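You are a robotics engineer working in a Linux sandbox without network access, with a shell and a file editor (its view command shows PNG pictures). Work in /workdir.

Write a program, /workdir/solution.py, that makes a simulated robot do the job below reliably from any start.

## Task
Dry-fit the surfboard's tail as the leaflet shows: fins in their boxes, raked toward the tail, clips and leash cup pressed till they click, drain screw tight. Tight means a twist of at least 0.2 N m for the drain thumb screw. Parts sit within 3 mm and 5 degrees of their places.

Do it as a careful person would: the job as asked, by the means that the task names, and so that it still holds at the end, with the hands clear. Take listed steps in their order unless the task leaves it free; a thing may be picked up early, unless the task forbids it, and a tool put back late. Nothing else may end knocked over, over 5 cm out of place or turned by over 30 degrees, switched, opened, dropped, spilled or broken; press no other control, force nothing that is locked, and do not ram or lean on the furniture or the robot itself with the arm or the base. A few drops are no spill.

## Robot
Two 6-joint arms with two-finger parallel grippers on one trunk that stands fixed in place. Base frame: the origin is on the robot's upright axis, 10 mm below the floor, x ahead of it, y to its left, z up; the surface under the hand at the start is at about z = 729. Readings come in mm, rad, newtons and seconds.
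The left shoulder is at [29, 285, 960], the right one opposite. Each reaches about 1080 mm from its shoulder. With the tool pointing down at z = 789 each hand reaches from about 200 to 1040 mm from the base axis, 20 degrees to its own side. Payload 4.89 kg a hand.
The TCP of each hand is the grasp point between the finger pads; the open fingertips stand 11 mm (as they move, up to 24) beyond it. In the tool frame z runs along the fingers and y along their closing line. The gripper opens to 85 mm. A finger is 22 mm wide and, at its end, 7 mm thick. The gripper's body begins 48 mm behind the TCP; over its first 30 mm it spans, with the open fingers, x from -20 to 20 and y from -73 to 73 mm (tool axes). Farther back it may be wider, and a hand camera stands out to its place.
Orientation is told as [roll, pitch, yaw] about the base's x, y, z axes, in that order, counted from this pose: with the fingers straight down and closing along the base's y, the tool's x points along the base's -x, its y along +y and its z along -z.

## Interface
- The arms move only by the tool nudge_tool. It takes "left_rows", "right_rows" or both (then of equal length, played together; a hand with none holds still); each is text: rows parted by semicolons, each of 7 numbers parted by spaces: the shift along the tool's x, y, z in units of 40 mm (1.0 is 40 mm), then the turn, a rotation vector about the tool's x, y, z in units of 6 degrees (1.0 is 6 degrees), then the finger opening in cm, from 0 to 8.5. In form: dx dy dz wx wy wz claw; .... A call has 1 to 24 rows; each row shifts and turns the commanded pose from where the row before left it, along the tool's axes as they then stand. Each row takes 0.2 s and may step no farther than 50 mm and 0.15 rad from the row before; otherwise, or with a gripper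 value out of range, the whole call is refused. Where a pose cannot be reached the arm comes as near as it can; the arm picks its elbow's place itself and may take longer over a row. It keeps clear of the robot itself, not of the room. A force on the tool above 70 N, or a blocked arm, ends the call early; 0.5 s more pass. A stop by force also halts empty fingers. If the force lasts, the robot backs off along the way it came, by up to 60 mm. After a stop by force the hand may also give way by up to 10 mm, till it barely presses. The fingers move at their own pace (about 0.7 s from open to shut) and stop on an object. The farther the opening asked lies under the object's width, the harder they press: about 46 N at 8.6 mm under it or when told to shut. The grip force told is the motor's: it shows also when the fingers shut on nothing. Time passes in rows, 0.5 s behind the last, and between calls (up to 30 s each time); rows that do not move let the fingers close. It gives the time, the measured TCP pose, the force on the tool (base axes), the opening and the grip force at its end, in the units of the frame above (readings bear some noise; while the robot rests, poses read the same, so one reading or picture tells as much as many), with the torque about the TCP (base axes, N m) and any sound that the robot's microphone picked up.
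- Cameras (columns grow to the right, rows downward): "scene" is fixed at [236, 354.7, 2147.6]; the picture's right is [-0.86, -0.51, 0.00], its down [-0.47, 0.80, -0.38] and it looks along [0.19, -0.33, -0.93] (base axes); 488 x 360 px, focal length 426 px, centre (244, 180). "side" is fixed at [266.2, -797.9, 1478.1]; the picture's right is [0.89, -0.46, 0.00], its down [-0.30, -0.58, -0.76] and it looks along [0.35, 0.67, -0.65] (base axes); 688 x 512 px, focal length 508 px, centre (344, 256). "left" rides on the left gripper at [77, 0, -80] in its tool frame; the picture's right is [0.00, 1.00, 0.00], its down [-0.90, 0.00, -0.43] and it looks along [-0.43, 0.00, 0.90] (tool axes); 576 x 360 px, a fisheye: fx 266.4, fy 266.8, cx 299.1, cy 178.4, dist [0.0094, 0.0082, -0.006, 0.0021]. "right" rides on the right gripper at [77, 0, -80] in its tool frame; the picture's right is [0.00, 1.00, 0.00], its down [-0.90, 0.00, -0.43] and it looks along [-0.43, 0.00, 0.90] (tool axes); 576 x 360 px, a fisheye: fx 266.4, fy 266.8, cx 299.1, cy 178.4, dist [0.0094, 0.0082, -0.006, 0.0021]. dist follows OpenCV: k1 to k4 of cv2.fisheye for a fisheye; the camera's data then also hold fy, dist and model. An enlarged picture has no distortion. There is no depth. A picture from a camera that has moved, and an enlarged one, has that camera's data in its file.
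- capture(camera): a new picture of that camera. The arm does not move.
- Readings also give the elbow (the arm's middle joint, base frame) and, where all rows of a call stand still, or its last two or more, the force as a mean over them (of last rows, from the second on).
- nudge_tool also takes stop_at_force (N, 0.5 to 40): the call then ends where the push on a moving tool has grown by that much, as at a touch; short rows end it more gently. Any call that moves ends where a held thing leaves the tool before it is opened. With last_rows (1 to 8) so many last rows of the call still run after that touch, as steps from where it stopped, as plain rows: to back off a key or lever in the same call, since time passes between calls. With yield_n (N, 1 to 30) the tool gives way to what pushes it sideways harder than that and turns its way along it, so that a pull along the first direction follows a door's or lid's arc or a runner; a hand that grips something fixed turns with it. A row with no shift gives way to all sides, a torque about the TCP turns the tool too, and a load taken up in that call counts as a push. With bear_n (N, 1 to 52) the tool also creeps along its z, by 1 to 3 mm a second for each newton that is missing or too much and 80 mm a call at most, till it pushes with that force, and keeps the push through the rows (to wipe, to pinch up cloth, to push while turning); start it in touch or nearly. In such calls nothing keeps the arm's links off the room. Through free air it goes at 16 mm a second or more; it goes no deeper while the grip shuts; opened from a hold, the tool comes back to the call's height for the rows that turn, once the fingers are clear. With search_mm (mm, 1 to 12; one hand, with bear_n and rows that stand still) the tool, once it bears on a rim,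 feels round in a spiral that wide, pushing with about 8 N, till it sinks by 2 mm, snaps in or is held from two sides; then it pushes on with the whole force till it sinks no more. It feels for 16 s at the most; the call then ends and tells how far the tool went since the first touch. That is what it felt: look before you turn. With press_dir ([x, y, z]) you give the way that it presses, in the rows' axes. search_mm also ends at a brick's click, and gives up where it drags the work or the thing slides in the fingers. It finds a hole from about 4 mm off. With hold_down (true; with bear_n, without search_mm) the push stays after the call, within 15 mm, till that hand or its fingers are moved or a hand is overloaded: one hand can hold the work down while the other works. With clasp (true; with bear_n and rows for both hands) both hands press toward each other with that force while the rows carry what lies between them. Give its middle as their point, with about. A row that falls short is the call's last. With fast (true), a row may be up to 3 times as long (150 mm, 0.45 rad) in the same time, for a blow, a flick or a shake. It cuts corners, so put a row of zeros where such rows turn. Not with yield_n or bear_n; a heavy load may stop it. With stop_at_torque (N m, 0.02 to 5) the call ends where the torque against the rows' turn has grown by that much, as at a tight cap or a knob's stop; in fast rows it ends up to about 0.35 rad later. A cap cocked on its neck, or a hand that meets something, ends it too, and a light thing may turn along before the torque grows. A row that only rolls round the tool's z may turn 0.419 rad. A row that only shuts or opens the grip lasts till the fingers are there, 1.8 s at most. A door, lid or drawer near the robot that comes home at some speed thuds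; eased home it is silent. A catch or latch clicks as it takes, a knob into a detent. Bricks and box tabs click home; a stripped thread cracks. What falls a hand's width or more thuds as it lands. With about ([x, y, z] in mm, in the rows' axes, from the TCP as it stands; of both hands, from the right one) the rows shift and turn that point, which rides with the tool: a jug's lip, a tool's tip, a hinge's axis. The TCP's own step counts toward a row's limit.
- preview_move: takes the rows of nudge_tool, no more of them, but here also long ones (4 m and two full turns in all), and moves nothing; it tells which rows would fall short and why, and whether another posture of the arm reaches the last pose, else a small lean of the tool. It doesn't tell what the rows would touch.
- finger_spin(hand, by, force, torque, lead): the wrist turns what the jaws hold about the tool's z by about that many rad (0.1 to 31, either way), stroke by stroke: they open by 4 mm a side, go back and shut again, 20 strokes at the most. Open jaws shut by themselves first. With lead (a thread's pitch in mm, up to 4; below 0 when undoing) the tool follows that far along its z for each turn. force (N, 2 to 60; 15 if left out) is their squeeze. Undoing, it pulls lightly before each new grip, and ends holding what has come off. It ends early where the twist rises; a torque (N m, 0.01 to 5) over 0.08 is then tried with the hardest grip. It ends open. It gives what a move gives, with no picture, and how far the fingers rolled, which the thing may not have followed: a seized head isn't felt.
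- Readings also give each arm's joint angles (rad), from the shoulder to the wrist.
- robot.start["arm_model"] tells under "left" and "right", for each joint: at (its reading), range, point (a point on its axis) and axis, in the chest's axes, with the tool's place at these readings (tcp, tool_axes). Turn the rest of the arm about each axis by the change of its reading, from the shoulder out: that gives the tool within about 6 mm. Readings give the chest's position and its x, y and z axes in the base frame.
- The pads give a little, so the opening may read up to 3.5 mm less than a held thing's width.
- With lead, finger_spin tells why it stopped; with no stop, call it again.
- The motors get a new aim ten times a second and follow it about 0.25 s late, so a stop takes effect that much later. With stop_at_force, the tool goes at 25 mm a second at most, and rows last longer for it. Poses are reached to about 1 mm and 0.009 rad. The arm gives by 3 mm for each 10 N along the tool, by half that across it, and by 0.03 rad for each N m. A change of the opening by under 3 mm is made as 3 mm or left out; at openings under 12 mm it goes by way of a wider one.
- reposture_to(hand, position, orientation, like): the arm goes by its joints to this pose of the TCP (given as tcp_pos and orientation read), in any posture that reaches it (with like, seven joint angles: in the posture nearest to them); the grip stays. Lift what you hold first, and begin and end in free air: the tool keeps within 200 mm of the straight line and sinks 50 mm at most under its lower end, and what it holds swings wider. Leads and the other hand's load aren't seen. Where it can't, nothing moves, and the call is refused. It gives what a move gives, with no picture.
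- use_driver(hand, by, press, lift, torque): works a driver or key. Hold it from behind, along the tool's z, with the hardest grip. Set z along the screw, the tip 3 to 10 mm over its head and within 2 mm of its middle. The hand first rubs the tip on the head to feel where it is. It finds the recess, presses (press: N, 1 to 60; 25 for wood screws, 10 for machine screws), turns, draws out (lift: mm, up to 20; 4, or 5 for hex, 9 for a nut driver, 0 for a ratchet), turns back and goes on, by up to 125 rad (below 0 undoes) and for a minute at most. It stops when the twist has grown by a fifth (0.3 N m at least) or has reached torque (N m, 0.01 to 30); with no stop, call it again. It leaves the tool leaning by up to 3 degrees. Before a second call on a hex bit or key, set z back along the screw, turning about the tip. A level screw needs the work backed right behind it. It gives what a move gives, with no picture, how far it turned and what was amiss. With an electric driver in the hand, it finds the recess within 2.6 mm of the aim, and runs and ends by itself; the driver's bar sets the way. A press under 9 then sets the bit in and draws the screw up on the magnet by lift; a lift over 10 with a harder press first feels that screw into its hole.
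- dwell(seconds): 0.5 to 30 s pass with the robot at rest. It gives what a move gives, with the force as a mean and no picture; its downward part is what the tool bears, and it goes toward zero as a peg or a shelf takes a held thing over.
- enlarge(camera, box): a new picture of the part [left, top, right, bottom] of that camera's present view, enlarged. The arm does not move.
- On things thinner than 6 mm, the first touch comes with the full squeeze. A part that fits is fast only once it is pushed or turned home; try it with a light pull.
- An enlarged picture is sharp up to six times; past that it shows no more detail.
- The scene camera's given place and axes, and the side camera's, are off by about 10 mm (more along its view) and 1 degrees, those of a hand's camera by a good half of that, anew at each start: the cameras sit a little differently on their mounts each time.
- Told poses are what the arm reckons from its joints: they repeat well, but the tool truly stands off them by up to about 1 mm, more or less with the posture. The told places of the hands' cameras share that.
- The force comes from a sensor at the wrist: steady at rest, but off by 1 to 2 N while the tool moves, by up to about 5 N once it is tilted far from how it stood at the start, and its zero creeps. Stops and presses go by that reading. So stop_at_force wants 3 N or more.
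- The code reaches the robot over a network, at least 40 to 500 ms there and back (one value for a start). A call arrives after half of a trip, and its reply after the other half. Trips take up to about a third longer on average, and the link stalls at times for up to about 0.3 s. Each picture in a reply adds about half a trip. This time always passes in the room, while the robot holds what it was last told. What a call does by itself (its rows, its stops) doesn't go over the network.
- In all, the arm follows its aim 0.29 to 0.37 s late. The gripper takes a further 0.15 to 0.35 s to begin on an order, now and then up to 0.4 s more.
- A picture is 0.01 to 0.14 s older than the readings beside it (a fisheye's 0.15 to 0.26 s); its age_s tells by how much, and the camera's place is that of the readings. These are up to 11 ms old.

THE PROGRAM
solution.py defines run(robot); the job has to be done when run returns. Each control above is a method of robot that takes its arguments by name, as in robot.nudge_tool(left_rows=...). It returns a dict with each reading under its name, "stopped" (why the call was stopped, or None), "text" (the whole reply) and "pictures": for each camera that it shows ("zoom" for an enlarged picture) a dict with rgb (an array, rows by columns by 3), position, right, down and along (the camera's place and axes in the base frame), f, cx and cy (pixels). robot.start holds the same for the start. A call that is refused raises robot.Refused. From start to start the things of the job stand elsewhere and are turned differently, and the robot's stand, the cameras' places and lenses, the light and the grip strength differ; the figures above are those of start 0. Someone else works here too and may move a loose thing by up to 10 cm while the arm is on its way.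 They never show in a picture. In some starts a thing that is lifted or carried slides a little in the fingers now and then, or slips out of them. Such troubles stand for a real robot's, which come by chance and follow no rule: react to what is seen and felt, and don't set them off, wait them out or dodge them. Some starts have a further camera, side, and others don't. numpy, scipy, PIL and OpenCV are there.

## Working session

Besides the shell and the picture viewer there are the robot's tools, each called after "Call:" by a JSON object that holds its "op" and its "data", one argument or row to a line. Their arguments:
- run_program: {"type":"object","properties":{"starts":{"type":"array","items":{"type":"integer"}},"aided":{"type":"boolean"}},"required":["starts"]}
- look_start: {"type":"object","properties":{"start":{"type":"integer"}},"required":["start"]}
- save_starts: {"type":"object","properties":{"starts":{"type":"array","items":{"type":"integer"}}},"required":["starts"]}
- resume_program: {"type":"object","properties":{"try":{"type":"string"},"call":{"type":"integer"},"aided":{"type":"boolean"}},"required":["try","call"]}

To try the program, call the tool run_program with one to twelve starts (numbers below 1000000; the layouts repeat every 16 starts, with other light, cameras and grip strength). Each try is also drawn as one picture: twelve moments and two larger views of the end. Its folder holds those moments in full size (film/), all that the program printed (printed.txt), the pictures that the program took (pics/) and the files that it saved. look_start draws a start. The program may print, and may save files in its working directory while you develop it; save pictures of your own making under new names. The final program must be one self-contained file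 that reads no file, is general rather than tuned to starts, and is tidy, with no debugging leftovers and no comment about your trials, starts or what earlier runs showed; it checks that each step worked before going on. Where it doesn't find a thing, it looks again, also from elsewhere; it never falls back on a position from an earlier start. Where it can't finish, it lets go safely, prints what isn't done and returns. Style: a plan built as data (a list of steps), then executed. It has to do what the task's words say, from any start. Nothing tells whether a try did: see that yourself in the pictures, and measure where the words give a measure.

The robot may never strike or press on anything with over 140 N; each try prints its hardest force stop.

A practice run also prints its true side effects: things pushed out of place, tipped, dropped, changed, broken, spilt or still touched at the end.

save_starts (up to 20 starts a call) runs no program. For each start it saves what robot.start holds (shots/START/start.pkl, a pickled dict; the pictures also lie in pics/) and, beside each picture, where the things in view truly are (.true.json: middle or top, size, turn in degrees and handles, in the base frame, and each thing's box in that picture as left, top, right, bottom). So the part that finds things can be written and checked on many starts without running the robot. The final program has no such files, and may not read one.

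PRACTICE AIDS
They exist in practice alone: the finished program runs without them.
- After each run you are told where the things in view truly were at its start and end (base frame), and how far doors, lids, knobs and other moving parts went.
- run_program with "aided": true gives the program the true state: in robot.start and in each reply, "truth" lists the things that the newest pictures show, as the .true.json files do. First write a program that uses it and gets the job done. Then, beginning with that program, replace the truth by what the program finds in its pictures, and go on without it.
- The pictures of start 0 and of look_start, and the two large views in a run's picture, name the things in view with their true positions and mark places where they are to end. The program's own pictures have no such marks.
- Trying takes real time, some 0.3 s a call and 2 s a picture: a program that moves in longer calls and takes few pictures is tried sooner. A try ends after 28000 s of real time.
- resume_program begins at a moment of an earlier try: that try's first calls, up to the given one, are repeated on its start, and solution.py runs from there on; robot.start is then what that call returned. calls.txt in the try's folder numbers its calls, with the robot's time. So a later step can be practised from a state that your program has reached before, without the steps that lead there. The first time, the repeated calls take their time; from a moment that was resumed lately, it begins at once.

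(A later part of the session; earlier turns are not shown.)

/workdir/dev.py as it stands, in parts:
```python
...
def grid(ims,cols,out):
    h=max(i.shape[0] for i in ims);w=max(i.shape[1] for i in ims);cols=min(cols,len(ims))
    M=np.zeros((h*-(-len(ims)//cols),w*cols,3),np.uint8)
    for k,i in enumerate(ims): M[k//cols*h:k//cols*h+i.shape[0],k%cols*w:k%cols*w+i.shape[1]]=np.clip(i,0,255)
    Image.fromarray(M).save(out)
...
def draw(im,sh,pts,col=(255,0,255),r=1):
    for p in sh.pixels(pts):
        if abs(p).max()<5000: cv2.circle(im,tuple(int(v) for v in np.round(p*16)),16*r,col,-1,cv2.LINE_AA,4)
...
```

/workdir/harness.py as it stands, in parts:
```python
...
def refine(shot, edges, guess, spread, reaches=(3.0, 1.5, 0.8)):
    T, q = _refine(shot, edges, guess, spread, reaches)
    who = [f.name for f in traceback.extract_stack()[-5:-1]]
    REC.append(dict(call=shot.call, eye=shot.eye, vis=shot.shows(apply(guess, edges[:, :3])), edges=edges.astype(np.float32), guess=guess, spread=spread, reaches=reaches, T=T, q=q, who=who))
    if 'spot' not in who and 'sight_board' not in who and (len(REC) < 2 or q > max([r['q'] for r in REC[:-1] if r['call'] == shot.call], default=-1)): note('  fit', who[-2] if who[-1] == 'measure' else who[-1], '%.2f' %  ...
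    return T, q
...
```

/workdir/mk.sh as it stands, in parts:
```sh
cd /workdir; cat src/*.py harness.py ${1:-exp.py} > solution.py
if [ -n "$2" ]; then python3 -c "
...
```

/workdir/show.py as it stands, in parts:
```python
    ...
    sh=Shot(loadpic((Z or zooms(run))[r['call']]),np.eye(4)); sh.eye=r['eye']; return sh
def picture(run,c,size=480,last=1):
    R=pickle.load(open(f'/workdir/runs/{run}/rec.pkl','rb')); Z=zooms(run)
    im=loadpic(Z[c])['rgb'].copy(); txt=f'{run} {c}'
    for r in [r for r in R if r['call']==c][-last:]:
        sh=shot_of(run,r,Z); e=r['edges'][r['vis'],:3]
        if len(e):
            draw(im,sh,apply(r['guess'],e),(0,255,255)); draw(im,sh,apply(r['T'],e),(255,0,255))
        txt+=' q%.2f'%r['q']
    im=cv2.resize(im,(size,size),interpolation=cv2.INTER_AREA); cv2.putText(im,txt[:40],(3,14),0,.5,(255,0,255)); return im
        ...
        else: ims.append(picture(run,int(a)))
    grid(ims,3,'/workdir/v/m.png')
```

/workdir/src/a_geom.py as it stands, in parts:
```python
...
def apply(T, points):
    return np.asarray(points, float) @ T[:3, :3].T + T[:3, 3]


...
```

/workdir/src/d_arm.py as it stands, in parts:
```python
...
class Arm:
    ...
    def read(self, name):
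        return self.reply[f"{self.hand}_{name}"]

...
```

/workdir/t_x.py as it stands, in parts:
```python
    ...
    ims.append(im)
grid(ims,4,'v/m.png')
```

Call:
{"op": "run_program", "data": {
  "starts": [2,5,6,7,8,9,10,15]
}}

```text
start 2: the program ran to its end; ended at 492 s after 279 calls; force stops 0; side effects: tail drain is still touched; picture: runs/026_start2/film.png
truly, at the start (base frame, mm): long fin box middle [860.0, -38.0, 739.0], turned -90.0 degrees; keel fin middle [1000.0, -284.0, 820.0], turned 89.0 degrees; short fin box middle [716.0, 65.0, 739.0], turned -99.0 degrees; small side fin middle [799.0, -281.0, 792.0], turned 89.0 degrees; short fin box middle [980.0, 18.0, 739.0], turned -93.0 degrees; small side fin middle [849.0, -282.0, 792.0], turned 89.0 degrees; medium fin box middle [913.0, -15.0, 739.0], turned -88.0 degrees; large side fin middle [899.0, -284.0, 801.0], turned 89.0 degrees; medium fin box middle [804.0, -45.0, 739.0], turned -80.0 degrees; large side fin middle [949.0, -285.0, 801.0], turned 89.0 degrees; drain collar middle [592.0, 108.0, 739.0], turned -93.0 degrees; lock clip middle [639.0, -346.0, 749.0], turned -97.0 degrees; lock clip middle [645.0, -299.0, 749.0], turned -97.0 degrees; lock clip middle [651.0, -251.0, 749.0], turned -97.0 degrees; lock clip middle [658.0, -203.0, 749.0], turned -97.0 degrees; lock clip middle [664.0, -156.0, 749.0], turned -97.0 degrees
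truly, at the end (base frame, mm): long fin box middle [784.0, 313.0, 797.0], turned -85.0 degrees; keel fin middle [1000.0, -284.0, 820.0], turned 89.0 degrees; short fin box middle [679.0, 290.0, 797.0], turned -85.0 degrees; small side fin middle [799.0, -281.0, 792.0], turned 89.0 degrees; short fin box middle [980.0, 18.0, 739.0], turned -93.0 degrees; small side fin middle [849.0, -282.0, 792.0], turned 89.0 degrees; medium fin box middle [931.0, 460.0, 797.0], turned -85.0 degrees; large side fin middle [899.0, -284.0, 801.0], turned 89.0 degrees; medium fin box middle [615.0, 434.0, 797.0], turned -85.0 degrees; large side fin middle [949.0, -285.0, 801.0], turned 89.0 degrees; drain collar middle [764.0, 494.0, 827.0], turned -132.0 degrees; lock clip middle [639.0, -346.0, 749.0], turned -97.0 degrees; lock clip middle [645.0, -299.0, 749.0], turned -97.0 degrees; lock clip middle [651.0, -251.0, 749.0], turned -97.0 degrees; lock clip middle [658.0, -203.0, 749.0], turned -97.0 degrees; lock clip middle [664.0, -156.0, 749.0], turned -97.0 degrees
163 4 no short box was found
266 5 the collar does not go into its seat
277 5 the collar cannot be fitted as it is held
278 5 the collar cannot be fitted as it is held

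start 5: the program ran to its end; ended at 1488 s after 751 calls; force stops 4, the hardest at 78 N; side effects: tail clip4 is still touched; picture: runs/026_start5/film.png
truly, at the start (base frame, mm): long fin box middle [740.0, 2.0, 734.0], turned -91.0 degrees; keel fin middle [803.0, -270.0, 812.0], turned 97.0 degrees; short fin box middle [559.0, -26.0, 734.0], turned -103.0 degrees; small side fin middle [609.0, -294.0, 785.0], turned 97.0 degrees; short fin box middle [844.0, -81.0, 734.0], turned -94.0 degrees; small side fin middle [657.0, -289.0, 785.0], turned 97.0 degrees; medium fin box middle [783.0, -77.0, 734.0], turned -91.0 degrees; large side fin middle [706.0, -284.0, 794.0], turned 97.0 degrees; medium fin box middle [664.0, -50.0, 734.0], turned -100.0 degrees; large side fin middle [755.0, -278.0, 794.0], turned 97.0 degrees; drain collar middle [445.0, 186.0, 734.0], turned -97.0 degrees; lock clip middle [446.0, -341.0, 743.0], turned -95.0 degrees; lock clip middle [451.0, -294.0, 743.0], turned -95.0 degrees; lock clip middle [455.0, -247.0, 743.0], turned -95.0 degrees; lock clip middle [459.0, -200.0, 743.0], turned -95.0 degrees; lock clip middle [463.0, -153.0, 743.0], turned -95.0 degrees
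truly, at the end (base frame, mm): long fin box middle [684.0, 258.0, 790.0], turned -91.0 degrees; keel fin middle [683.0, 232.0, 866.0], turned 89.0 degrees; short fin box middle [579.0, 245.0, 790.0], turned -91.0 degrees; small side fin middle [579.0, 219.0, 839.0], turned 89.0 degrees; short fin box middle [787.0, 242.0, 790.0], turned -91.0 degrees; small side fin middle [786.0, 215.0, 839.0], turned 89.0 degrees; medium fin box middle [842.0, 387.0, 790.0], turned -91.0 degrees; large side fin middle [529.0, 364.0, 848.0], turned 89.0 degrees; medium fin box middle [529.0, 392.0, 790.0], turned -91.0 degrees; large side fin middle [841.0, 359.0, 848.0], turned 89.0 degrees; drain collar middle [686.0, 427.0, 790.0], turned -128.0 degrees; lock clip middle [446.0, -341.0, 743.0], turned -95.0 degrees; lock clip middle [451.0, -294.0, 743.0], turned -95.0 degrees; lock clip middle [455.0, -247.0, 743.0], turned -95.0 degrees; lock clip middle [459.0, -200.0, 743.0], turned -95.0 degrees; lock clip middle [533.0, 436.0, 814.0], turned -92.0 degrees
279 5 the collar does not go into its seat
304 6 the fingers did not close on the cup
306 6 the cup is not where it was
380 6 the top of the cup is 13.9 mm off its height
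511 10 the left arm cannot reach that far
512 10 the left arm cannot reach that far
513 10 the left arm cannot reach that far
728 13 the left arm was held up: stopped in row 2 (left hand): the force on the tool passed its limit at 70 N (the re
739 13 the left arm was held up: stopped in row 2 (left hand): the force on the tool passed its limit at 77 N (the re
750 13 the left arm was held up: stopped in row 2 (left hand): the force on the tool passed its limit at 78 N (the re

start 6: the program ran to its end; ended at 606 s after 223 calls; force stops 0; side effects: none; picture: runs/026_start6/film.png
truly, at the start (base frame, mm): long fin box middle [730.0, -178.0, 732.0], turned -102.0 degrees; keel fin middle [778.0, -459.0, 814.0], turned 71.0 degrees; short fin box middle [587.0, -209.0, 732.0], turned -103.0 degrees; small side fin middle [583.0, -391.0, 785.0], turned 71.0 degrees; short fin box middle [860.0, -192.0, 732.0], turned -106.0 degrees; small side fin middle [632.0, -408.0, 785.0], turned 71.0 degrees; medium fin box middle [783.0, -157.0, 732.0], turned -103.0 degrees; large side fin middle [680.0, -427.0, 795.0], turned 71.0 degrees; medium fin box middle [684.0, -151.0, 732.0], turned -104.0 degrees; large side fin middle [729.0, -444.0, 795.0], turned 71.0 degrees; drain collar middle [528.0, 0.0, 732.0], turned -101.0 degrees; lock clip middle [469.0, -456.0, 741.0], turned -103.0 degrees; lock clip middle [481.0, -408.0, 741.0], turned -103.0 degrees; lock clip middle [492.0, -359.0, 741.0], turned -103.0 degrees; lock clip middle [504.0, -311.0, 741.0], turned -103.0 degrees; lock clip middle [515.0, -263.0, 741.0], turned -103.0 degrees
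truly, at the end (base frame, mm): long fin box middle [750.0, 122.0, 791.0], turned -101.0 degrees; keel fin middle [741.0, 96.0, 870.0], turned 79.0 degrees; short fin box middle [638.0, -148.0, 732.0], turned -103.0 degrees; small side fin middle [583.0, -391.0, 785.0], turned 71.0 degrees; short fin box middle [860.0, -192.0, 732.0], turned -106.0 degrees; small side fin middle [632.0, -408.0, 785.0], turned 71.0 degrees; medium fin box middle [783.0, -157.0, 732.0], turned -103.0 degrees; large side fin middle [680.0, -427.0, 795.0], turned 71.0 degrees; medium fin box middle [684.0, -151.0, 732.0], turned -104.0 degrees; large side fin middle [729.0, -444.0, 795.0], turned 71.0 degrees; drain collar middle [785.0, 297.0, 791.0], turned -86.0 degrees; lock clip middle [469.0, -456.0, 741.0], turned -103.0 degrees; lock clip middle [481.0, -408.0, 741.0], turned -103.0 degrees; lock clip middle [492.0, -359.0, 741.0], turned -103.0 degrees; lock clip middle [504.0, -311.0, 741.0], turned -103.0 degrees; lock clip middle [764.0, 191.0, 805.0], turned -102.0 degrees
45 0 the fingers did not close on the short box
47 0 the short box is not where it was
52 0 the short box cannot be taken where it lies
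52 1 the medium box cannot be taken where it lies
52 1 the medium box cannot be taken where it lies
52 1 the medium box cannot be taken where it lies
61 2 there is no room to set the long box down
77 3 the medium box cannot be taken where it lies
77 3 the medium box cannot be taken where it lies
77 3 the medium box cannot be taken where it lies
77 4 the short box cannot be taken where it lies
77 4 the short box cannot be taken where it lies
77 4 the short box cannot be taken where it lies

start 7: the program ran to its end; ended at 1285 s after 602 calls; force stops 0; side effects: none; picture: runs/026_start7/film.png
truly, at the start (base frame, mm): long fin box middle [720.0, -152.0, 729.0], turned -105.0 degrees; keel fin middle [871.0, -497.0, 818.0], turned 64.0 degrees; short fin box middle [589.0, -145.0, 729.0], turned -98.0 degrees; small side fin middle [671.0, -400.0, 787.0], turned 64.0 degrees; short fin box middle [838.0, -230.0, 729.0], turned -99.0 degrees; small side fin middle [721.0, -425.0, 787.0], turned 64.0 degrees; medium fin box middle [787.0, -189.0, 729.0], turned -97.0 degrees; large side fin middle [770.0, -450.0, 798.0], turned 64.0 degrees; medium fin box middle [654.0, -159.0, 729.0], turned -99.0 degrees; large side fin middle [820.0, -474.0, 798.0], turned 64.0 degrees; drain collar middle [540.0, 14.0, 729.0], turned -61.0 degrees; lock clip middle [446.0, -408.0, 739.0], turned -99.0 degrees; lock clip middle [454.0, -356.0, 739.0], turned -99.0 degrees; lock clip middle [462.0, -303.0, 739.0], turned -99.0 degrees; lock clip middle [471.0, -250.0, 739.0], turned -99.0 degrees; lock clip middle [479.0, -197.0, 739.0], turned -99.0 degrees
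truly, at the end (base frame, mm): long fin box middle [725.0, 165.0, 793.0], turned -98.0 degrees; keel fin middle [720.0, 135.0, 879.0], turned 82.0 degrees; short fin box middle [606.0, 166.0, 793.0], turned -99.0 degrees; small side fin middle [601.0, 137.0, 848.0], turned 81.0 degrees; short fin box middle [838.0, 131.0, 793.0], turned -99.0 degrees; small side fin middle [833.0, 101.0, 848.0], turned 81.0 degrees; medium fin box middle [921.0, 286.0, 793.0], turned 81.0 degrees; large side fin middle [568.0, 308.0, 859.0], turned 82.0 degrees; medium fin box middle [572.0, 338.0, 793.0], turned -98.0 degrees; large side fin middle [916.0, 256.0, 859.0], turned 81.0 degrees; drain collar middle [753.0, 355.0, 793.0], turned -145.0 degrees; lock clip middle [736.0, 240.0, 808.0], turned -99.0 degrees; lock clip middle [845.0, 180.0, 808.0], turned 82.0 degrees; lock clip middle [613.0, 215.0, 808.0], turned -98.0 degrees; lock clip middle [930.0, 345.0, 808.0], turned -98.0 degrees; lock clip middle [581.0, 398.0, 808.0], turned -98.0 degrees
363 10 the left arm cannot reach that far
364 10 the left arm cannot reach that far
365 10 the left arm cannot reach that far

start 8: the program ran to its end; ended at 1363 s after 590 calls; force stops 0; side effects: none; picture: runs/026_start8/film.png
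truly, at the start (base frame, mm): long fin box middle [723.0, -65.0, 722.0], turned -87.0 degrees; keel fin middle [783.0, -405.0, 803.0], turned 66.0 degrees; short fin box middle [543.0, -22.0, 722.0], turned -98.0 degrees; small side fin middle [599.0, -324.0, 775.0], turned 66.0 degrees; short fin box middle [857.0, -94.0, 722.0], turned -88.0 degrees; small side fin middle [645.0, -345.0, 775.0], turned 66.0 degrees; medium fin box middle [793.0, -111.0, 722.0], turned -84.0 degrees; large side fin middle [690.0, -366.0, 784.0], turned 66.0 degrees; medium fin box middle [661.0, -57.0, 722.0], turned -84.0 degrees; large side fin middle [736.0, -387.0, 784.0], turned 66.0 degrees; drain collar middle [446.0, 140.0, 722.0], turned -82.0 degrees; lock clip middle [501.0, -372.0, 731.0], turned -90.0 degrees; lock clip middle [501.0, -324.0, 731.0], turned -90.0 degrees; lock clip middle [501.0, -276.0, 731.0], turned -90.0 degrees; lock clip middle [501.0, -227.0, 731.0], turned -90.0 degrees; lock clip middle [500.0, -179.0, 731.0], turned -90.0 degrees
truly, at the end (base frame, mm): long fin box middle [688.0, 227.0, 780.0], turned -92.0 degrees; keel fin middle [687.0, 200.0, 858.0], turned 88.0 degrees; short fin box middle [581.0, 215.0, 780.0], turned -92.0 degrees; small side fin middle [580.0, 187.0, 830.0], turned 88.0 degrees; short fin box middle [794.0, 209.0, 780.0], turned -92.0 degrees; small side fin middle [793.0, 182.0, 830.0], turned 88.0 degrees; medium fin box middle [852.0, 357.0, 780.0], turned -92.0 degrees; large side fin middle [532.0, 338.0, 839.0], turned 88.0 degrees; medium fin box middle [533.0, 367.0, 780.0], turned -92.0 degrees; large side fin middle [851.0, 329.0, 839.0], turned 88.0 degrees; drain collar middle [693.0, 401.0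, 780.0], turned -62.0 degrees; lock clip middle [690.0, 295.0, 793.0], turned -92.0 degrees; lock clip middle [795.0, 253.0, 793.0], turned 88.0 degrees; lock clip middle [582.0, 260.0, 793.0], turned -91.0 degrees; lock clip middle [853.0, 411.0, 793.0], turned -92.0 degrees; lock clip middle [534.0, 421.0, 793.0], turned -92.0 degrees

start 9: the program ran to its end; ended at 1383 s after 618 calls; force stops 0; side effects: none; picture: runs/026_start9/film.png
truly, at the start (base frame, mm): long fin box middle [723.0, -133.0, 725.0], turned -87.0 degrees; keel fin middle [834.0, -376.0, 811.0], turned 83.0 degrees; short fin box middle [600.0, -156.0, 725.0], turned -94.0 degrees; small side fin middle [620.0, -349.0, 781.0], turned 83.0 degrees; short fin box middle [851.0, -106.0, 725.0], turned -104.0 degrees; small side fin middle [673.0, -355.0, 781.0], turned 83.0 degrees; medium fin box middle [784.0, -108.0, 725.0], turned -90.0 degrees; large side fin middle [727.0, -364.0, 791.0], turned 83.0 degrees; medium fin box middle [658.0, -88.0, 725.0], turned -98.0 degrees; large side fin middle [780.0, -370.0, 791.0], turned 83.0 degrees; drain collar middle [531.0, 16.0, 725.0], turned -125.0 degrees; lock clip middle [495.0, -419.0, 735.0], turned -96.0 degrees; lock clip middle [501.0, -367.0, 735.0], turned -96.0 degrees; lock clip middle [507.0, -316.0, 735.0], turned -96.0 degrees; lock clip middle [512.0, -264.0, 735.0], turned -96.0 degrees; lock clip middle [518.0, -213.0, 735.0], turned -96.0 degrees
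truly, at the end (base frame, mm): long fin box middle [695.0, 215.0, 787.0], turned -93.0 degrees; keel fin middle [694.0, 186.0, 870.0], turned 87.0 degrees; short fin box middle [580.0, 205.0, 787.0], turned -92.0 degrees; small side fin middle [579.0, 176.0, 840.0], turned 88.0 degrees; short fin box middle [808.0, 194.0, 787.0], turned 87.0 degrees; small side fin middle [807.0, 165.0, 840.0], turned 87.0 degrees; medium fin box middle [873.0, 352.0, 787.0], turned -93.0 degrees; large side fin middle [530.0, 338.0, 850.0], turned 87.0 degrees; medium fin box middle [531.0, 368.0, 787.0], turned -93.0 degrees; large side fin middle [871.0, 321.0, 850.0], turned 88.0 degrees; drain collar middle [703.0, 402.0, 787.0], turned 172.0 degrees; lock clip middle [698.0, 289.0, 801.0], turned -93.0 degrees; lock clip middle [810.0, 242.0, 801.0], turned 87.0 degrees; lock clip middle [583.0, 253.0, 801.0], turned 88.0 degrees; lock clip middle [875.0, 410.0, 801.0], turned -92.0 degrees; lock clip middle [534.0, 426.0, 801.0], turned -93.0 degrees
220 6 the cup cannot be taken where it lies
220 6 the cup cannot be taken where it lies
220 6 the cup cannot be taken where it lies
385 10 the left arm cannot reach that far
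387 10 the left arm cannot reach that far
388 10 the left arm cannot reach that far

start 10: the program ran to its end; ended at 473 s after 229 calls; force stops 0; side effects: tail drain is still touched; picture: runs/026_start10/film.png
truly, at the start (base frame, mm): long fin box middle [721.0, -88.0, 727.0], turned -95.0 degrees; keel fin middle [756.0, -442.0, 814.0], turned 68.0 degrees; short fin box middle [583.0, -153.0, 727.0], turned -100.0 degrees; small side fin middle [554.0, -363.0, 784.0], turned 68.0 degrees; short fin box middle [826.0, -186.0, 727.0], turned -96.0 degrees; small side fin middle [605.0, -383.0, 784.0], turned 68.0 degrees; medium fin box middle [770.0, -163.0, 727.0], turned -95.0 degrees; large side fin middle [655.0, -404.0, 794.0], turned 68.0 degrees; medium fin box middle [647.0, -160.0, 727.0], turned -106.0 degrees; large side fin middle [705.0, -424.0, 794.0], turned 68.0 degrees; drain collar middle [483.0, -5.0, 727.0], turned -93.0 degrees; lock clip middle [456.0, -384.0, 737.0], turned -103.0 degrees; lock clip middle [467.0, -333.0, 737.0], turned -103.0 degrees; lock clip middle [479.0, -282.0, 737.0], turned -103.0 degrees; lock clip middle [490.0, -231.0, 737.0], turned -103.0 degrees; lock clip middle [502.0, -180.0, 737.0], turned -103.0 degrees
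truly, at the end (base frame, mm): long fin box middle [713.0, 168.0, 790.0], turned -99.0 degrees; keel fin middle [756.0, -442.0, 814.0], turned 68.0 degrees; short fin box middle [597.0, 171.0, 790.0], turned -99.0 degrees; small side fin middle [554.0, -363.0, 784.0], turned 68.0 degrees; short fin box middle [824.0, 135.0, 790.0], turned 81.0 degrees; small side fin middle [605.0, -383.0, 784.0], turned 68.0 degrees; medium fin box middle [905.0, 286.0, 790.0], turned -99.0 degrees; large side fin middle [655.0, -404.0, 794.0], turned 68.0 degrees; medium fin box middle [565.0, 339.0, 790.0], turned -99.0 degrees; large side fin middle [705.0, -424.0, 794.0], turned 68.0 degrees; drain collar middle [790.0, 345.0, 834.0], turned 71.0 degrees; lock clip middle [456.0, -384.0, 737.0], turned -103.0 degrees; lock clip middle [467.0, -333.0, 737.0], turned -103.0 degrees; lock clip middle [479.0, -282.0, 737.0], turned -103.0 degrees; lock clip middle [490.0, -231.0, 737.0], turned -103.0 degrees; lock clip middle [502.0, -180.0, 737.0], turned -103.0 degrees
101 2 the left arm was held up: stopped in row 9 (left hand): the held thing left the tool; the commanded pose is no
132 3 the medium box is not where it was
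212 5 the left arm was held up: stopped in row 5 (left hand): the held thing left the tool; the commanded pose is no
225 5 the collar has shifted in the fingers
228 5 the collar has shifted in the fingers

start 15: the program ran to its end; ended at 528 s after 276 calls; force stops 0; side effects: tail screw is still touched; picture: runs/026_start15/film.png
truly, at the start (base frame, mm): long fin box middle [827.0, -16.0, 736.0], turned -91.0 degrees; keel fin middle [849.0, -339.0, 814.0], turned 96.0 degrees; short fin box middle [657.0, -19.0, 736.0], turned -112.0 degrees; small side fin middle [655.0, -361.0, 787.0], turned 96.0 degrees; short fin box middle [934.0, -16.0, 736.0], turned -97.0 degrees; small side fin middle [704.0, -356.0, 787.0], turned 96.0 degrees; medium fin box middle [871.0, -97.0, 736.0], turned -99.0 degrees; large side fin middle [752.0, -352.0, 796.0], turned 96.0 degrees; medium fin box middle [756.0, -64.0, 736.0], turned -96.0 degrees; large side fin middle [801.0, -346.0, 796.0], turned 96.0 degrees; drain collar middle [632.0, 191.0, 736.0], turned -127.0 degrees; lock clip middle [527.0, -350.0, 745.0], turned -100.0 degrees; lock clip middle [535.0, -304.0, 745.0], turned -100.0 degrees; lock clip middle [543.0, -258.0, 745.0], turned -100.0 degrees; lock clip middle [551.0, -212.0, 745.0], turned -100.0 degrees; lock clip middle [560.0, -165.0, 745.0], turned -100.0 degrees
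truly, at the end (base frame, mm): long fin box middle [819.0, 262.0, 792.0], turned -98.0 degrees; keel fin middle [849.0, -339.0, 814.0], turned 96.0 degrees; short fin box middle [715.0, 262.0, 792.0], turned -97.0 degrees; small side fin middle [655.0, -361.0, 787.0], turned 96.0 degrees; short fin box middle [919.0, 234.0, 792.0], turned -97.0 degrees; small side fin middle [704.0, -356.0, 787.0], turned 96.0 degrees; medium fin box middle [989.0, 372.0, 792.0], turned 82.0 degrees; large side fin middle [752.0, -352.0, 796.0], turned 96.0 degrees; medium fin box middle [683.0, 413.0, 792.0], turned -98.0 degrees; large side fin middle [801.0, -346.0, 796.0], turned 96.0 degrees; drain collar middle [843.0, 427.0, 807.0], turned 160.0 degrees; lock clip middle [527.0, -350.0, 745.0], turned -100.0 degrees; lock clip middle [535.0, -304.0, 745.0], turned -100.0 degrees; lock clip middle [543.0, -258.0, 745.0], turned -100.0 degrees; lock clip middle [551.0, -212.0, 745.0], turned -100.0 degrees; lock clip middle [560.0, -165.0, 745.0], turned -100.0 degrees
244 5 the top of the collar is 13.3 mm off its height
250 5 the top of the collar is 13.7 mm off its height
256 5 the top of the collar is 13.8 mm off its height
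256 6 no cup was found
266 7 the seat for the screw is not clear
271 7 the seat for the screw is not clear
275 7 the seat for the screw is not clear
```

```bash
cd /workdir; cat > lg.sh <<'EOF'
#!/bin/sh
# lg.sh run from to
awk -v a=$2 -v b=$3 '$1+0>=a && $1+0<=b' /workdir/runs/$1/log.txt | grep -v CHECKPOINT | sed 's/  */ /g; s/ \. nudge//; s/t=[0-9]* //' | cut -c1-${4:-130}
EOF
chmod +x lg.sh; for s in 2 15; do grep STOCK runs/026_start$s/log.txt | sed "s/'\(small\|large\) fin[^']*', //g"| cut -c1-600; done; ./lg.sh 026_start2 163 200; echo; ./lg.sh 026_start15 215 244
```

```text
58 STOCK 0.9658290183623152 ['short box'] ['short box 0.93 716 65', 'medium box 1.00 914 -15', 'long box 0.99 861 -38', 'clip 1.00 664 -157', 'clip 1.00 658 -205', 'collar 0.95 592 108', 'screw 1.00 671 -103', 'clip 1.00 651 -251', 'clip 1.00 645 -299', 'clip 1.00 639 -347', 'medium box 1.00 804 -45', 'keel 1.00 1000 -257', 'rack 0.92 899 -256', 'cup 0.76 576 -1']
61 STOCK 0.9393536251590958 ['cup'] ['short box 1.00 657 -18', 'medium box 1.00 871 -97', 'medium box 1.00 756 -63', 'long box 0.94 827 -15', 'screw 1.00 569 -115', 'clip 1.00 559 -166', 'clip 1.00 551 -213', 'clip 1.00 543 -259', 'short box 0.92 934 -15', 'collar 0.92 632 191', 'clip 1.00 527 -350', 'clip 1.00 535 -303', 'keel 1.00 846 -313', 'rack 1.00 749 -324']
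163 l [931.3 460.3 863.8] F [ 0. 0.6 -0.6] w 19.2 
163 STEP 4 ('short box', 'rear right', 'press')
163 SETBACK no short box was found
163 STEP 5 ('collar', 'drain', 'press')
164 l [592.2 106.4 826.2] F [ 0.1 -0.3 0.3] w 29.1 
165 l [592.3 107.5 825.2] F [ 0.3 -0.1 0.4] w 29.1 
166 fit measure 0.97 [0.56 0.35 0.28 | -0 2 -51]
167 l [592.5 107.3 785.8] F [0.4 0.8 0.3] w 29.1 
168 l stop=6.0 [592.5 107.4 764.9] F [-0.8 0.1 0.6] w 29.1 
169 l [592.5 107.3 765. ] F [-0.8 -0.1 0.3] w 20.8 
170 l [592.7 107.3 780.5] F [ 0.7 -0.1 -0.3] w 20.8 
171 l [768.3 486.9 900.8] F [ 0.1 -0.8 0.2] w 20.8 
172 l [769.3 486. 902.3] F [-0.3 0. -0.3] w 20.8 
173 fit measure 0.83 [0.52 0.22 -0.93 | -2 3 0]
173 fit measure 0.84 [0.55 0.21 -1.39 | -1 172 0]
173 fit measure 0.85 [0.64 0.21 -6.09 | -1 3 0]
173 fit measure 0.85 [1.68 0.21 -5.91 | -1 -166 -0]
173 fit measure 0.86 [-1.32 0.21 -6.31 | -1 341 1]
173 fit measure 1.00 [0.86 0.19 2.42 | -0 -216 -0]
174 fit sight_seat 1.00 [-0.61 -0.55 0.08 | -0 0 -0]
175 l [761.4 492.3 859.9] F [ 0.1 -0.7 -1.9] w 20.8 
176 l [761.8 492. 845. ] F [-0.2 0. -1.1] w 20.8 
177 l [761.3 491.8 845.5] F [-0.4 0.2 -1.5] w 20.8 
178 l [762.2 493.1 845. ] F [ 0.3 -0.1 -1.7] w 20.8 
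179 l [762.3 492.7 845.5] F [-1.2 0.4 -1.8] w 20.8 
180 l [762.4 492.6 845. ] F [-0.7 0.4 -1.5] w 20.8 
181 l [761.4 492.3 844.6] F [-0.4 0.2 -1.8] w 20.8 
182 l [761.6 492.3 845.1] F [-0.5 0.3 -1.3] w 20.8 
183 l stop=10 [762. 492.2 836.6] F [-1.3 -1.3 5.4] w 20.8 
184 fit measure 0.12 [1.06 0.72 0.42 | -1 6 0]
184 fit measure 0.31 [0.54 0.38 0.94 | -1 29 0]
184 fit measure 1.00 [4.51 -0.10 -1.63 | -0 -162 0]
185 l [762. 492.3 842. ] F [-0.5 -0.4 -1. ] w 20.8 
186 l [762.1 492.4 844.9] F [-0.4 -0.6 -1.8] w 20.8 
187 l [769.4 486.4 902.6] F [ 0.1 0.5 -0.3] w 20.8 
188 fit measure 0.83 [0.53 -0.10 -0.08 | -2 -0 -0]
188 fit measure 0.84 [0.58 -0.10 -0.32 | -1 169 0]
188 fit measure 0.84 [0.59 -0.11 -0.63 | -1 338 0]
188 fit measure 0.86 [0.50 -0.10 -5.05 | -1 -0 -0]
188 fit measure 0.86 [2.38 -0.10 -4.72 | -1 -337 -1]
188 fit measure 0.87 [-5.31 -0.10 -0.30 | -1 -1 0]
188 fit measure 1.00 [0.23 -0.09 3.50 | -0 -221 -0]
189 fit sight_seat 1.00 [-0.44 -0.24 0.03 | -0 0 0]
190 l [761.1 492.6 861.4] F [-0.4 -0.6 -1.3] w 20.8 
191 l [761.2 492.5 846. ] F [-0.3 0.8 -1.9] w 20.8 
192 l [761.5 493.3 845.7] F [-0.3 -0.3 -1.3] w 20.8 
193 l [761.5 493.3 845.4] F [-0.8 -0.3 -1.4] w 20.8 
194 l [761.8 493.2 845.9] F [-0.4 -0.6 -1. ] w 20.8 
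195 l [761.9 492.9 845.3] F [-0.6 0.1 -1.4] w 20.8 
196 l stop=10 [762.3 492.7 836.7] F [-1.9 -1.9 3.8] w 20.8 
197 fit measure 1.00 [4.66 0.01 -1.21 | -0 -314 0]
198 l [761.5 492.3 842.6] F [-0.4 0.1 -1.5] w 20.8 
199 l [762.3 493.3 846.1] F [-0.6 0. -1.4] w 20.8 
200 l [769.2 486.5 902.8] F [ 0.3 0.1 -0.5] w 20.8 

215 l [629. 188.4 777.6] F [0.2 1.7 0.2] w 20.3 
216 l [836.9 434.1 897.7] F [ 0.1 0.9 -0.9] w 20.3 
217 l [838.4 433.8 897.7] F [-0.3 0.6 -0.3] w 20.3 
218 fit measure 0.27 [0.16 0.25 0.28 | -2 7 1]
218 fit measure 0.54 [-3.44 0.40 6.03 | -1 66 0]
218 fit measure 0.55 [-4.36 0.38 5.30 | -0 -99 0]
218 fit measure 0.56 [-5.49 0.40 4.68 | -0 -254 -0]
218 fit measure 0.75 [-12.91 0.53 5.29 | -0 -185 -0]
218 fit measure 1.00 [4.12 0.03 1.80 | 1 -282 0]
219 fit sight_seat 1.00 [-0.22 -0.29 0.18 | -0 0 0]
220 l [835.3 438.2 853.3] F [ 0. 1.1 -0.2] w 20.3 
221 l [835.4 438.1 838.1] F [ 0.3 0.9 -0.2] w 20.3 
222 l [835.1 438.3 838.1] F [ 0.1 1.1 -0.4] w 20.3 
223 l [835.1 438.4 837.8] F [ 0.5 1.5 -0.6] w 20.3 
224 l [835.2 438.3 837.7] F [ 0.3 0.9 -0.2] w 20.3 
225 l stop=10 [835.2 438.9 834.1] F [ 0.4 1.5 -0.2] w 20.3 TOUCH 
226 fit measure 0.76 [2.86 -0.28 0.81 | 1 -83 -1]
226 fit measure 0.81 [-3.56 -0.00 2.44 | -1 70 1]
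226 fit measure 0.86 [-5.93 0.30 -0.86 | -0 -453 -0]
227 l [834.9 437.6 837.2] F [-0.1 0.8 -0.8] w 20.3 
228 l [837.9 435.5 897.2] F [ 0.3 1. -0.7] w 20.3 
229 fit measure 0.53 [-0.19 0.26 0.12 | 1 -42 -1]
229 fit measure 0.67 [-6.33 0.53 5.51 | 2 -272 -1]
229 fit measure 0.69 [-13.05 0.61 7.55 | -0 -151 0]
229 fit measure 0.80 [-7.81 0.52 9.95 | 1 -165 -1]
229 fit measure 0.91 [-6.98 0.69 6.20 | -0 -217 0]
230 fit sight_seat 1.00 [-0.20 -0.33 0.07 | -0 0 0]
231 l [827. 449. 861.7] F [ 0.3 1. -0.2] w 20.3 
232 l [827.2 449. 846.1] F [ 0.2 1.4 -0.2] w 20.3 
233 l [827.5 448.6 846.2] F [ 0.3 1.4 -0.3] w 20.3 
234 l [827.3 449. 846.4] F [ 0.2 1.4 -0.8] w 20.3 
235 l stop=10 [827.5 449. 837.3] F [0.1 0.7 1.2] w 20.3 TOUCH 
236 fit measure 0.53 [3.37 0.02 0.25 | -1 -158 0]
236 fit measure 0.81 [3.87 -0.01 1.55 | -1 -237 1]
236 fit measure 1.00 [-3.44 0.16 4.04 | -0 -532 -1]
237 l [827.5 449. 837.3] F [0.3 1.2 0.2] w 28.8 
238 l [827.3 449.2 861.9] F [ 0.2 1.2 -0.4] w 28.8 
239 l [841.1 430.2 853.2] F [0.1 0.9 0.1] w 10.8 
240 l [841.1 430.2 853.3] F [ 0.4 0.7 -0.3] w 10.8 
241 l stop=4 [841.5 430.1 842.3] F [0.6 1.1 0.8] w 10.8 TOUCH 
242 l bear=15 [841.5 430. 841.5] F [-1.5 -0.2 14.6] w 11.2 
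242 PROUD 13.3
243 l [840.9 430.2 864.1] F [ 0.3 0.9 -0.3] w 10.8 
244 l [842.1 429.9 871.5] F [ 0. 0.6 -0.5] w 10.8 
244 SETBACK the top of the collar is 13.3 mm off its height
244 STEP 5 ('collar', 'drain', 'press')
```

```bash
cd /workdir && python3 - <<'EOF'
s=open('show.py').read()
s=s.replace("for r in [r for r in R if r['call']==c][-last:]:","rs=[r for r in R if r['call']==c]\n    for r in sorted(rs,key=lambda r:r['q'])[-last:]:")
s=s.replace("draw(im,sh,apply(r['guess'],e),(0,255,255))","draw(im,sh,apply(rs[0]['guess'],rs[0]['edges'][rs[0]['vis'],:3]),(0,255,255))")
s=s.replace("size=480","size=400").replace("grid(ims,3,","grid(ims,4,")
open('show.py','w').write(s)
s=open('harness.py').read()
s=s.replace("who = [f.name for f in traceback.extract_stack()[-5:-1]]","who = [f.name for f in traceback.extract_stack()[-7:-1] if f.name != 'measure']")
open('harness.py','w').write(s)
EOF
grep -n "fit measure" runs/026_start5/log.txt | awk '{print $1}' | cut -d: -f2 | uniq | tr '\n' ' '; python3 show.py 026_start2 173 184 026_start15 218 226 229 236 026_start10 225 026_start5 97;  ./lg.sh 026_start10 203 225
```

```text
51 58 65 75 81 90 100 106 121 132 138 148 159 165 176 187 193 200 204 212 216 224 228 236 240 245 249 256 260 266 270 277 282 288 299 306 347 354 361 364 369 382 388 396 407 422 425 438 442 457 460 477 481 497 501 516 532 536 550 555 570 574 588 590 598 603 606 611 614 630 637 645 648 664 671 690 697 709 716 731 742 203 l [824.2 135.2 848.3] F [-0.2 0.2 -0.3] w 21.7 
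204 l [823.9 135.8 856.2] F [ 0.4 -0.2 -0.3] w 21.7 
204 STEP 5 ('collar', 'drain', 'press')
205 l [483.2 -2.9 813.9] F [0.1 0.2 0.2] w 30.8 
206 l [484.1 -4.8 813.9] F [-0.2 -0.1 0.5] w 30.8 
207 fit measure 0.87 [-1.31 -0.16 0.33 | 1 2 135]
208 l [482.7 -5.1 774.6] F [ 0.2 -0.5 0.3] w 30.8 
209 l stop=6.0 [483.2 -4.5 754. ] F [0.1 0.2 0.5] w 30.8 
210 l [483.2 -4.5 754. ] F [-0.4 0.2 0.6] w 22.4 
211 l [483.2 -4.5 768.9] F [-0.1 0.2 -1. ] w 22.4 
212 l [521.8 48.4 856.2] F [-0.6 -0.1 -0.1] w 0.0 the held thing left the tool 
212 SETBACK the left arm was held up: stopped in row 5 (left hand): the held thing left the tool; the commanded pose is now the me
213 l [521.7 48.4 856. ] F [-0.6 -0.4 0.1] w 0.0 
214 l [521.8 48.4 856. ] F [-0.5 -0.3 -0.1] w 8.0 
214 STEP 5 ('collar', 'drain', 'press')
215 l [570.1 47.4 987.1] F [-0.5 0.3 -0.8] w 85.0 
217 l [523.5 26.4 841.8] F [ 0.3 -0.3 0.6] w 31.1 
218 l [521. 25.4 815.5] F [ 0.4 -0.3 0.7] w 31.1 
219 fit measure 0.83 [0.07 0.42 0.14 | 1 1 100]
220 l [521.2 25. 774.9] F [ 0.6 -0.7 1. ] w 31.1 
221 l stop=6.0 [521.3 25.2 754.8] F [ 0.5 -0.4 0.6] w 31.1 
222 l [521.3 25.2 754.9] F [-0.1 -0.4 0.9] w 22.8 
223 l [521.2 25.3 769.6] F [ 0.3 -0.3 -0.7] w 22.8 
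224 l [795. 338.5 862.1] F [-0.8 -0.4 0. ] w 22.8 
225 fit measure 0.30 [0.39 0.02 -0.31 | 3 7 3]
225 fit measure 0.33 [-0.47 0.02 1.10 | -0 249 -0]
225 fit measure 0.40 [-0.73 -0.03 -2.94 | 2 226 1]
225 fit measure 0.41 [0.35 0.01 -5.25 | 3 7 3]
225 fit measure 0.45 [0.72 0.12 -0.58 | -0 -132 -0]
225 SETBACK the collar has shifted in the fingersTraceback (most recent call last):
  File "/workdir/show.py", line 26, in <module>
    else: ims.append(picture(run,int(a)))
                     ~~~~~~~^^^^^^^^^^^^
  File "/workdir/show.py", line 14, in picture
    im=loadpic(Z[c])['rgb'].copy(); txt=f'{run} {c}'
               ~^^^
KeyError: 97
```

View /workdir/v/m.png

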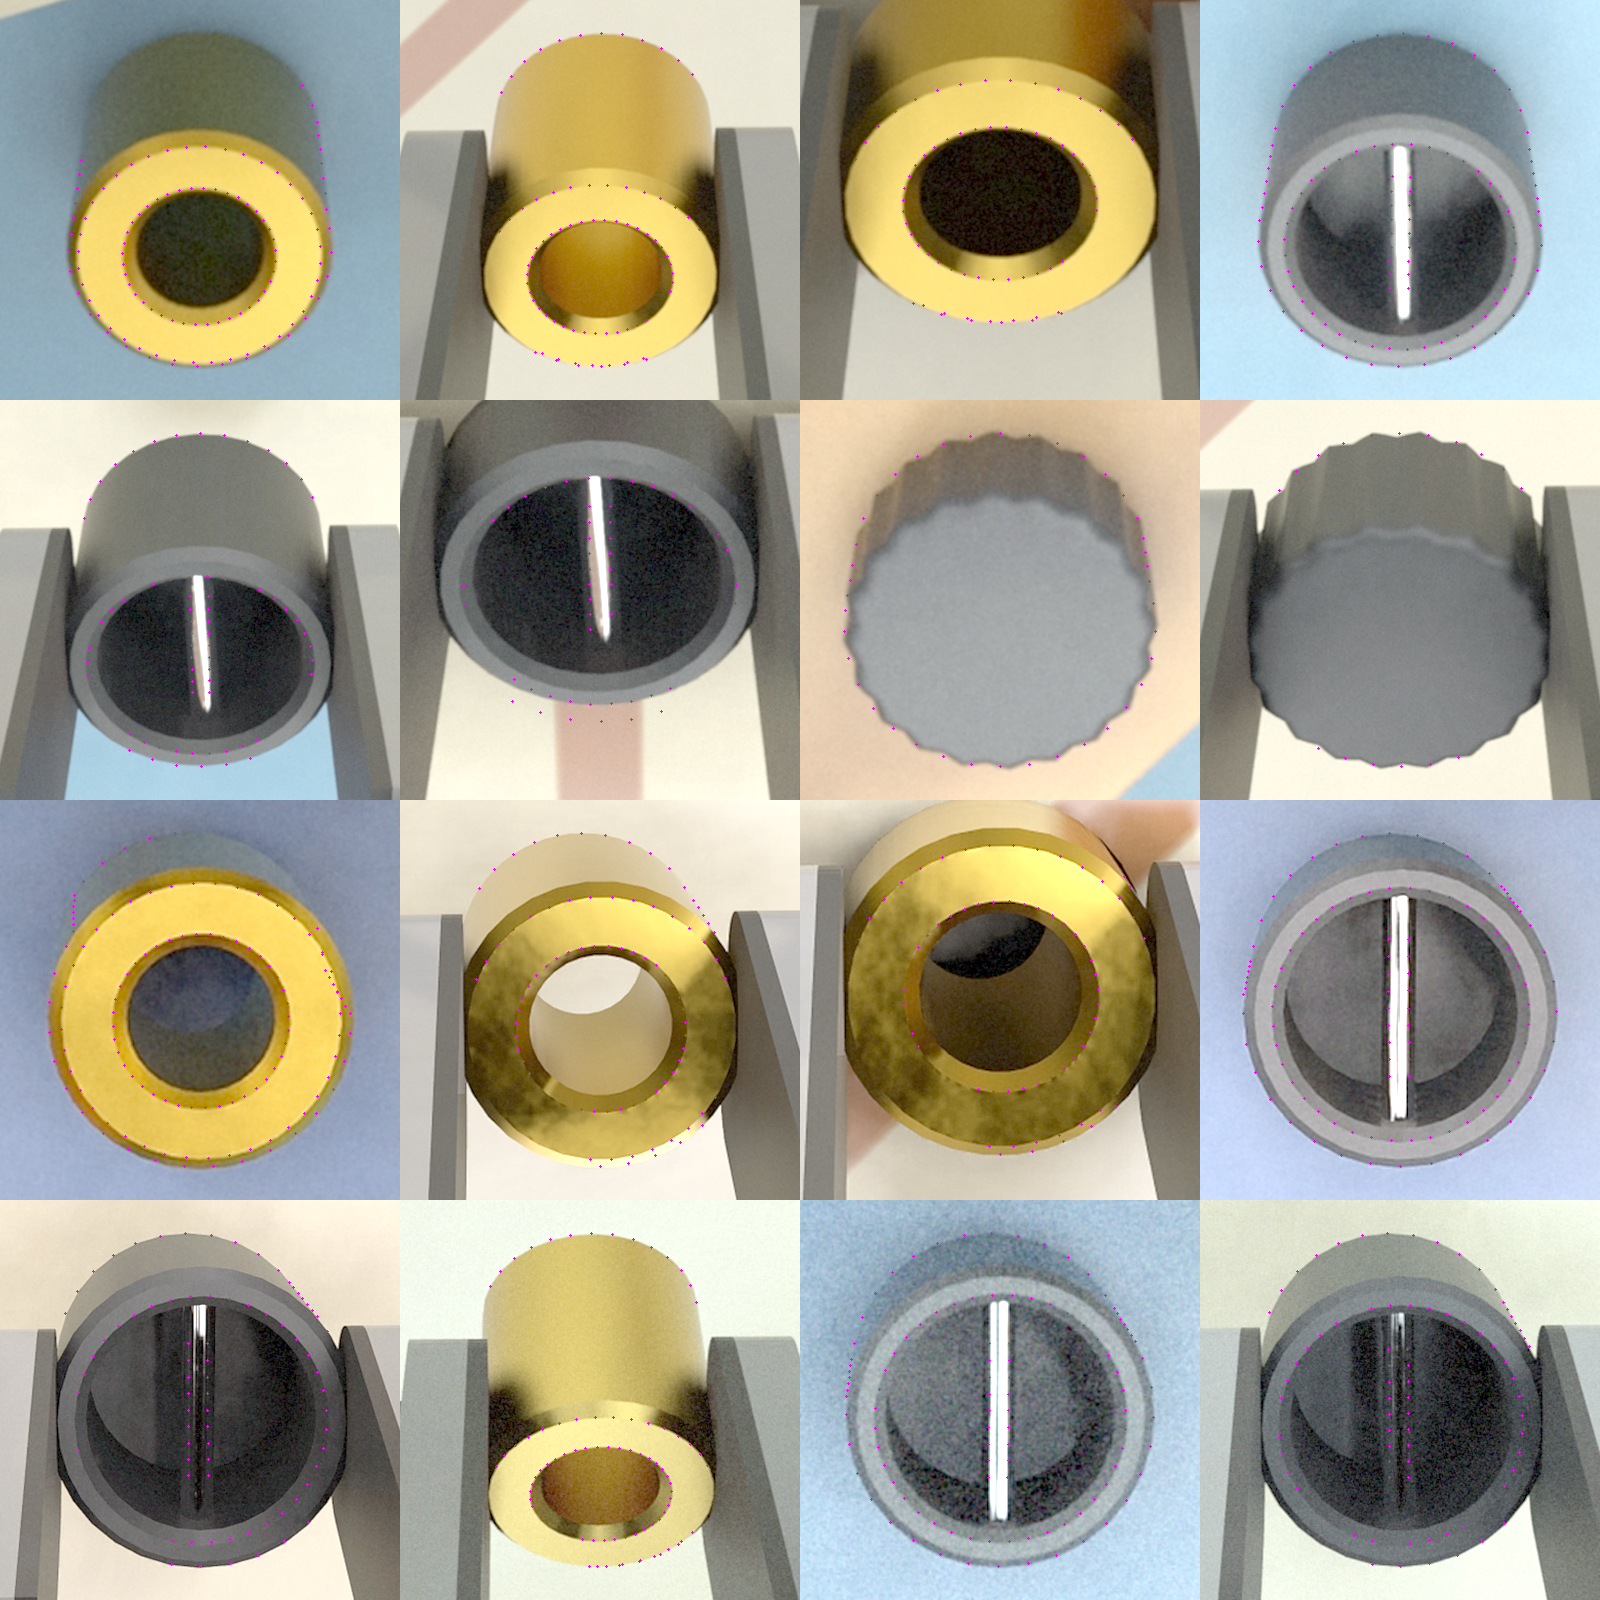

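```bash
cd /workdir && rm v/m.png; python3 show.py 026_start2 173 184 026_start15 218 226 229 236 026_start10 219 225
```

```text
(no output)
```

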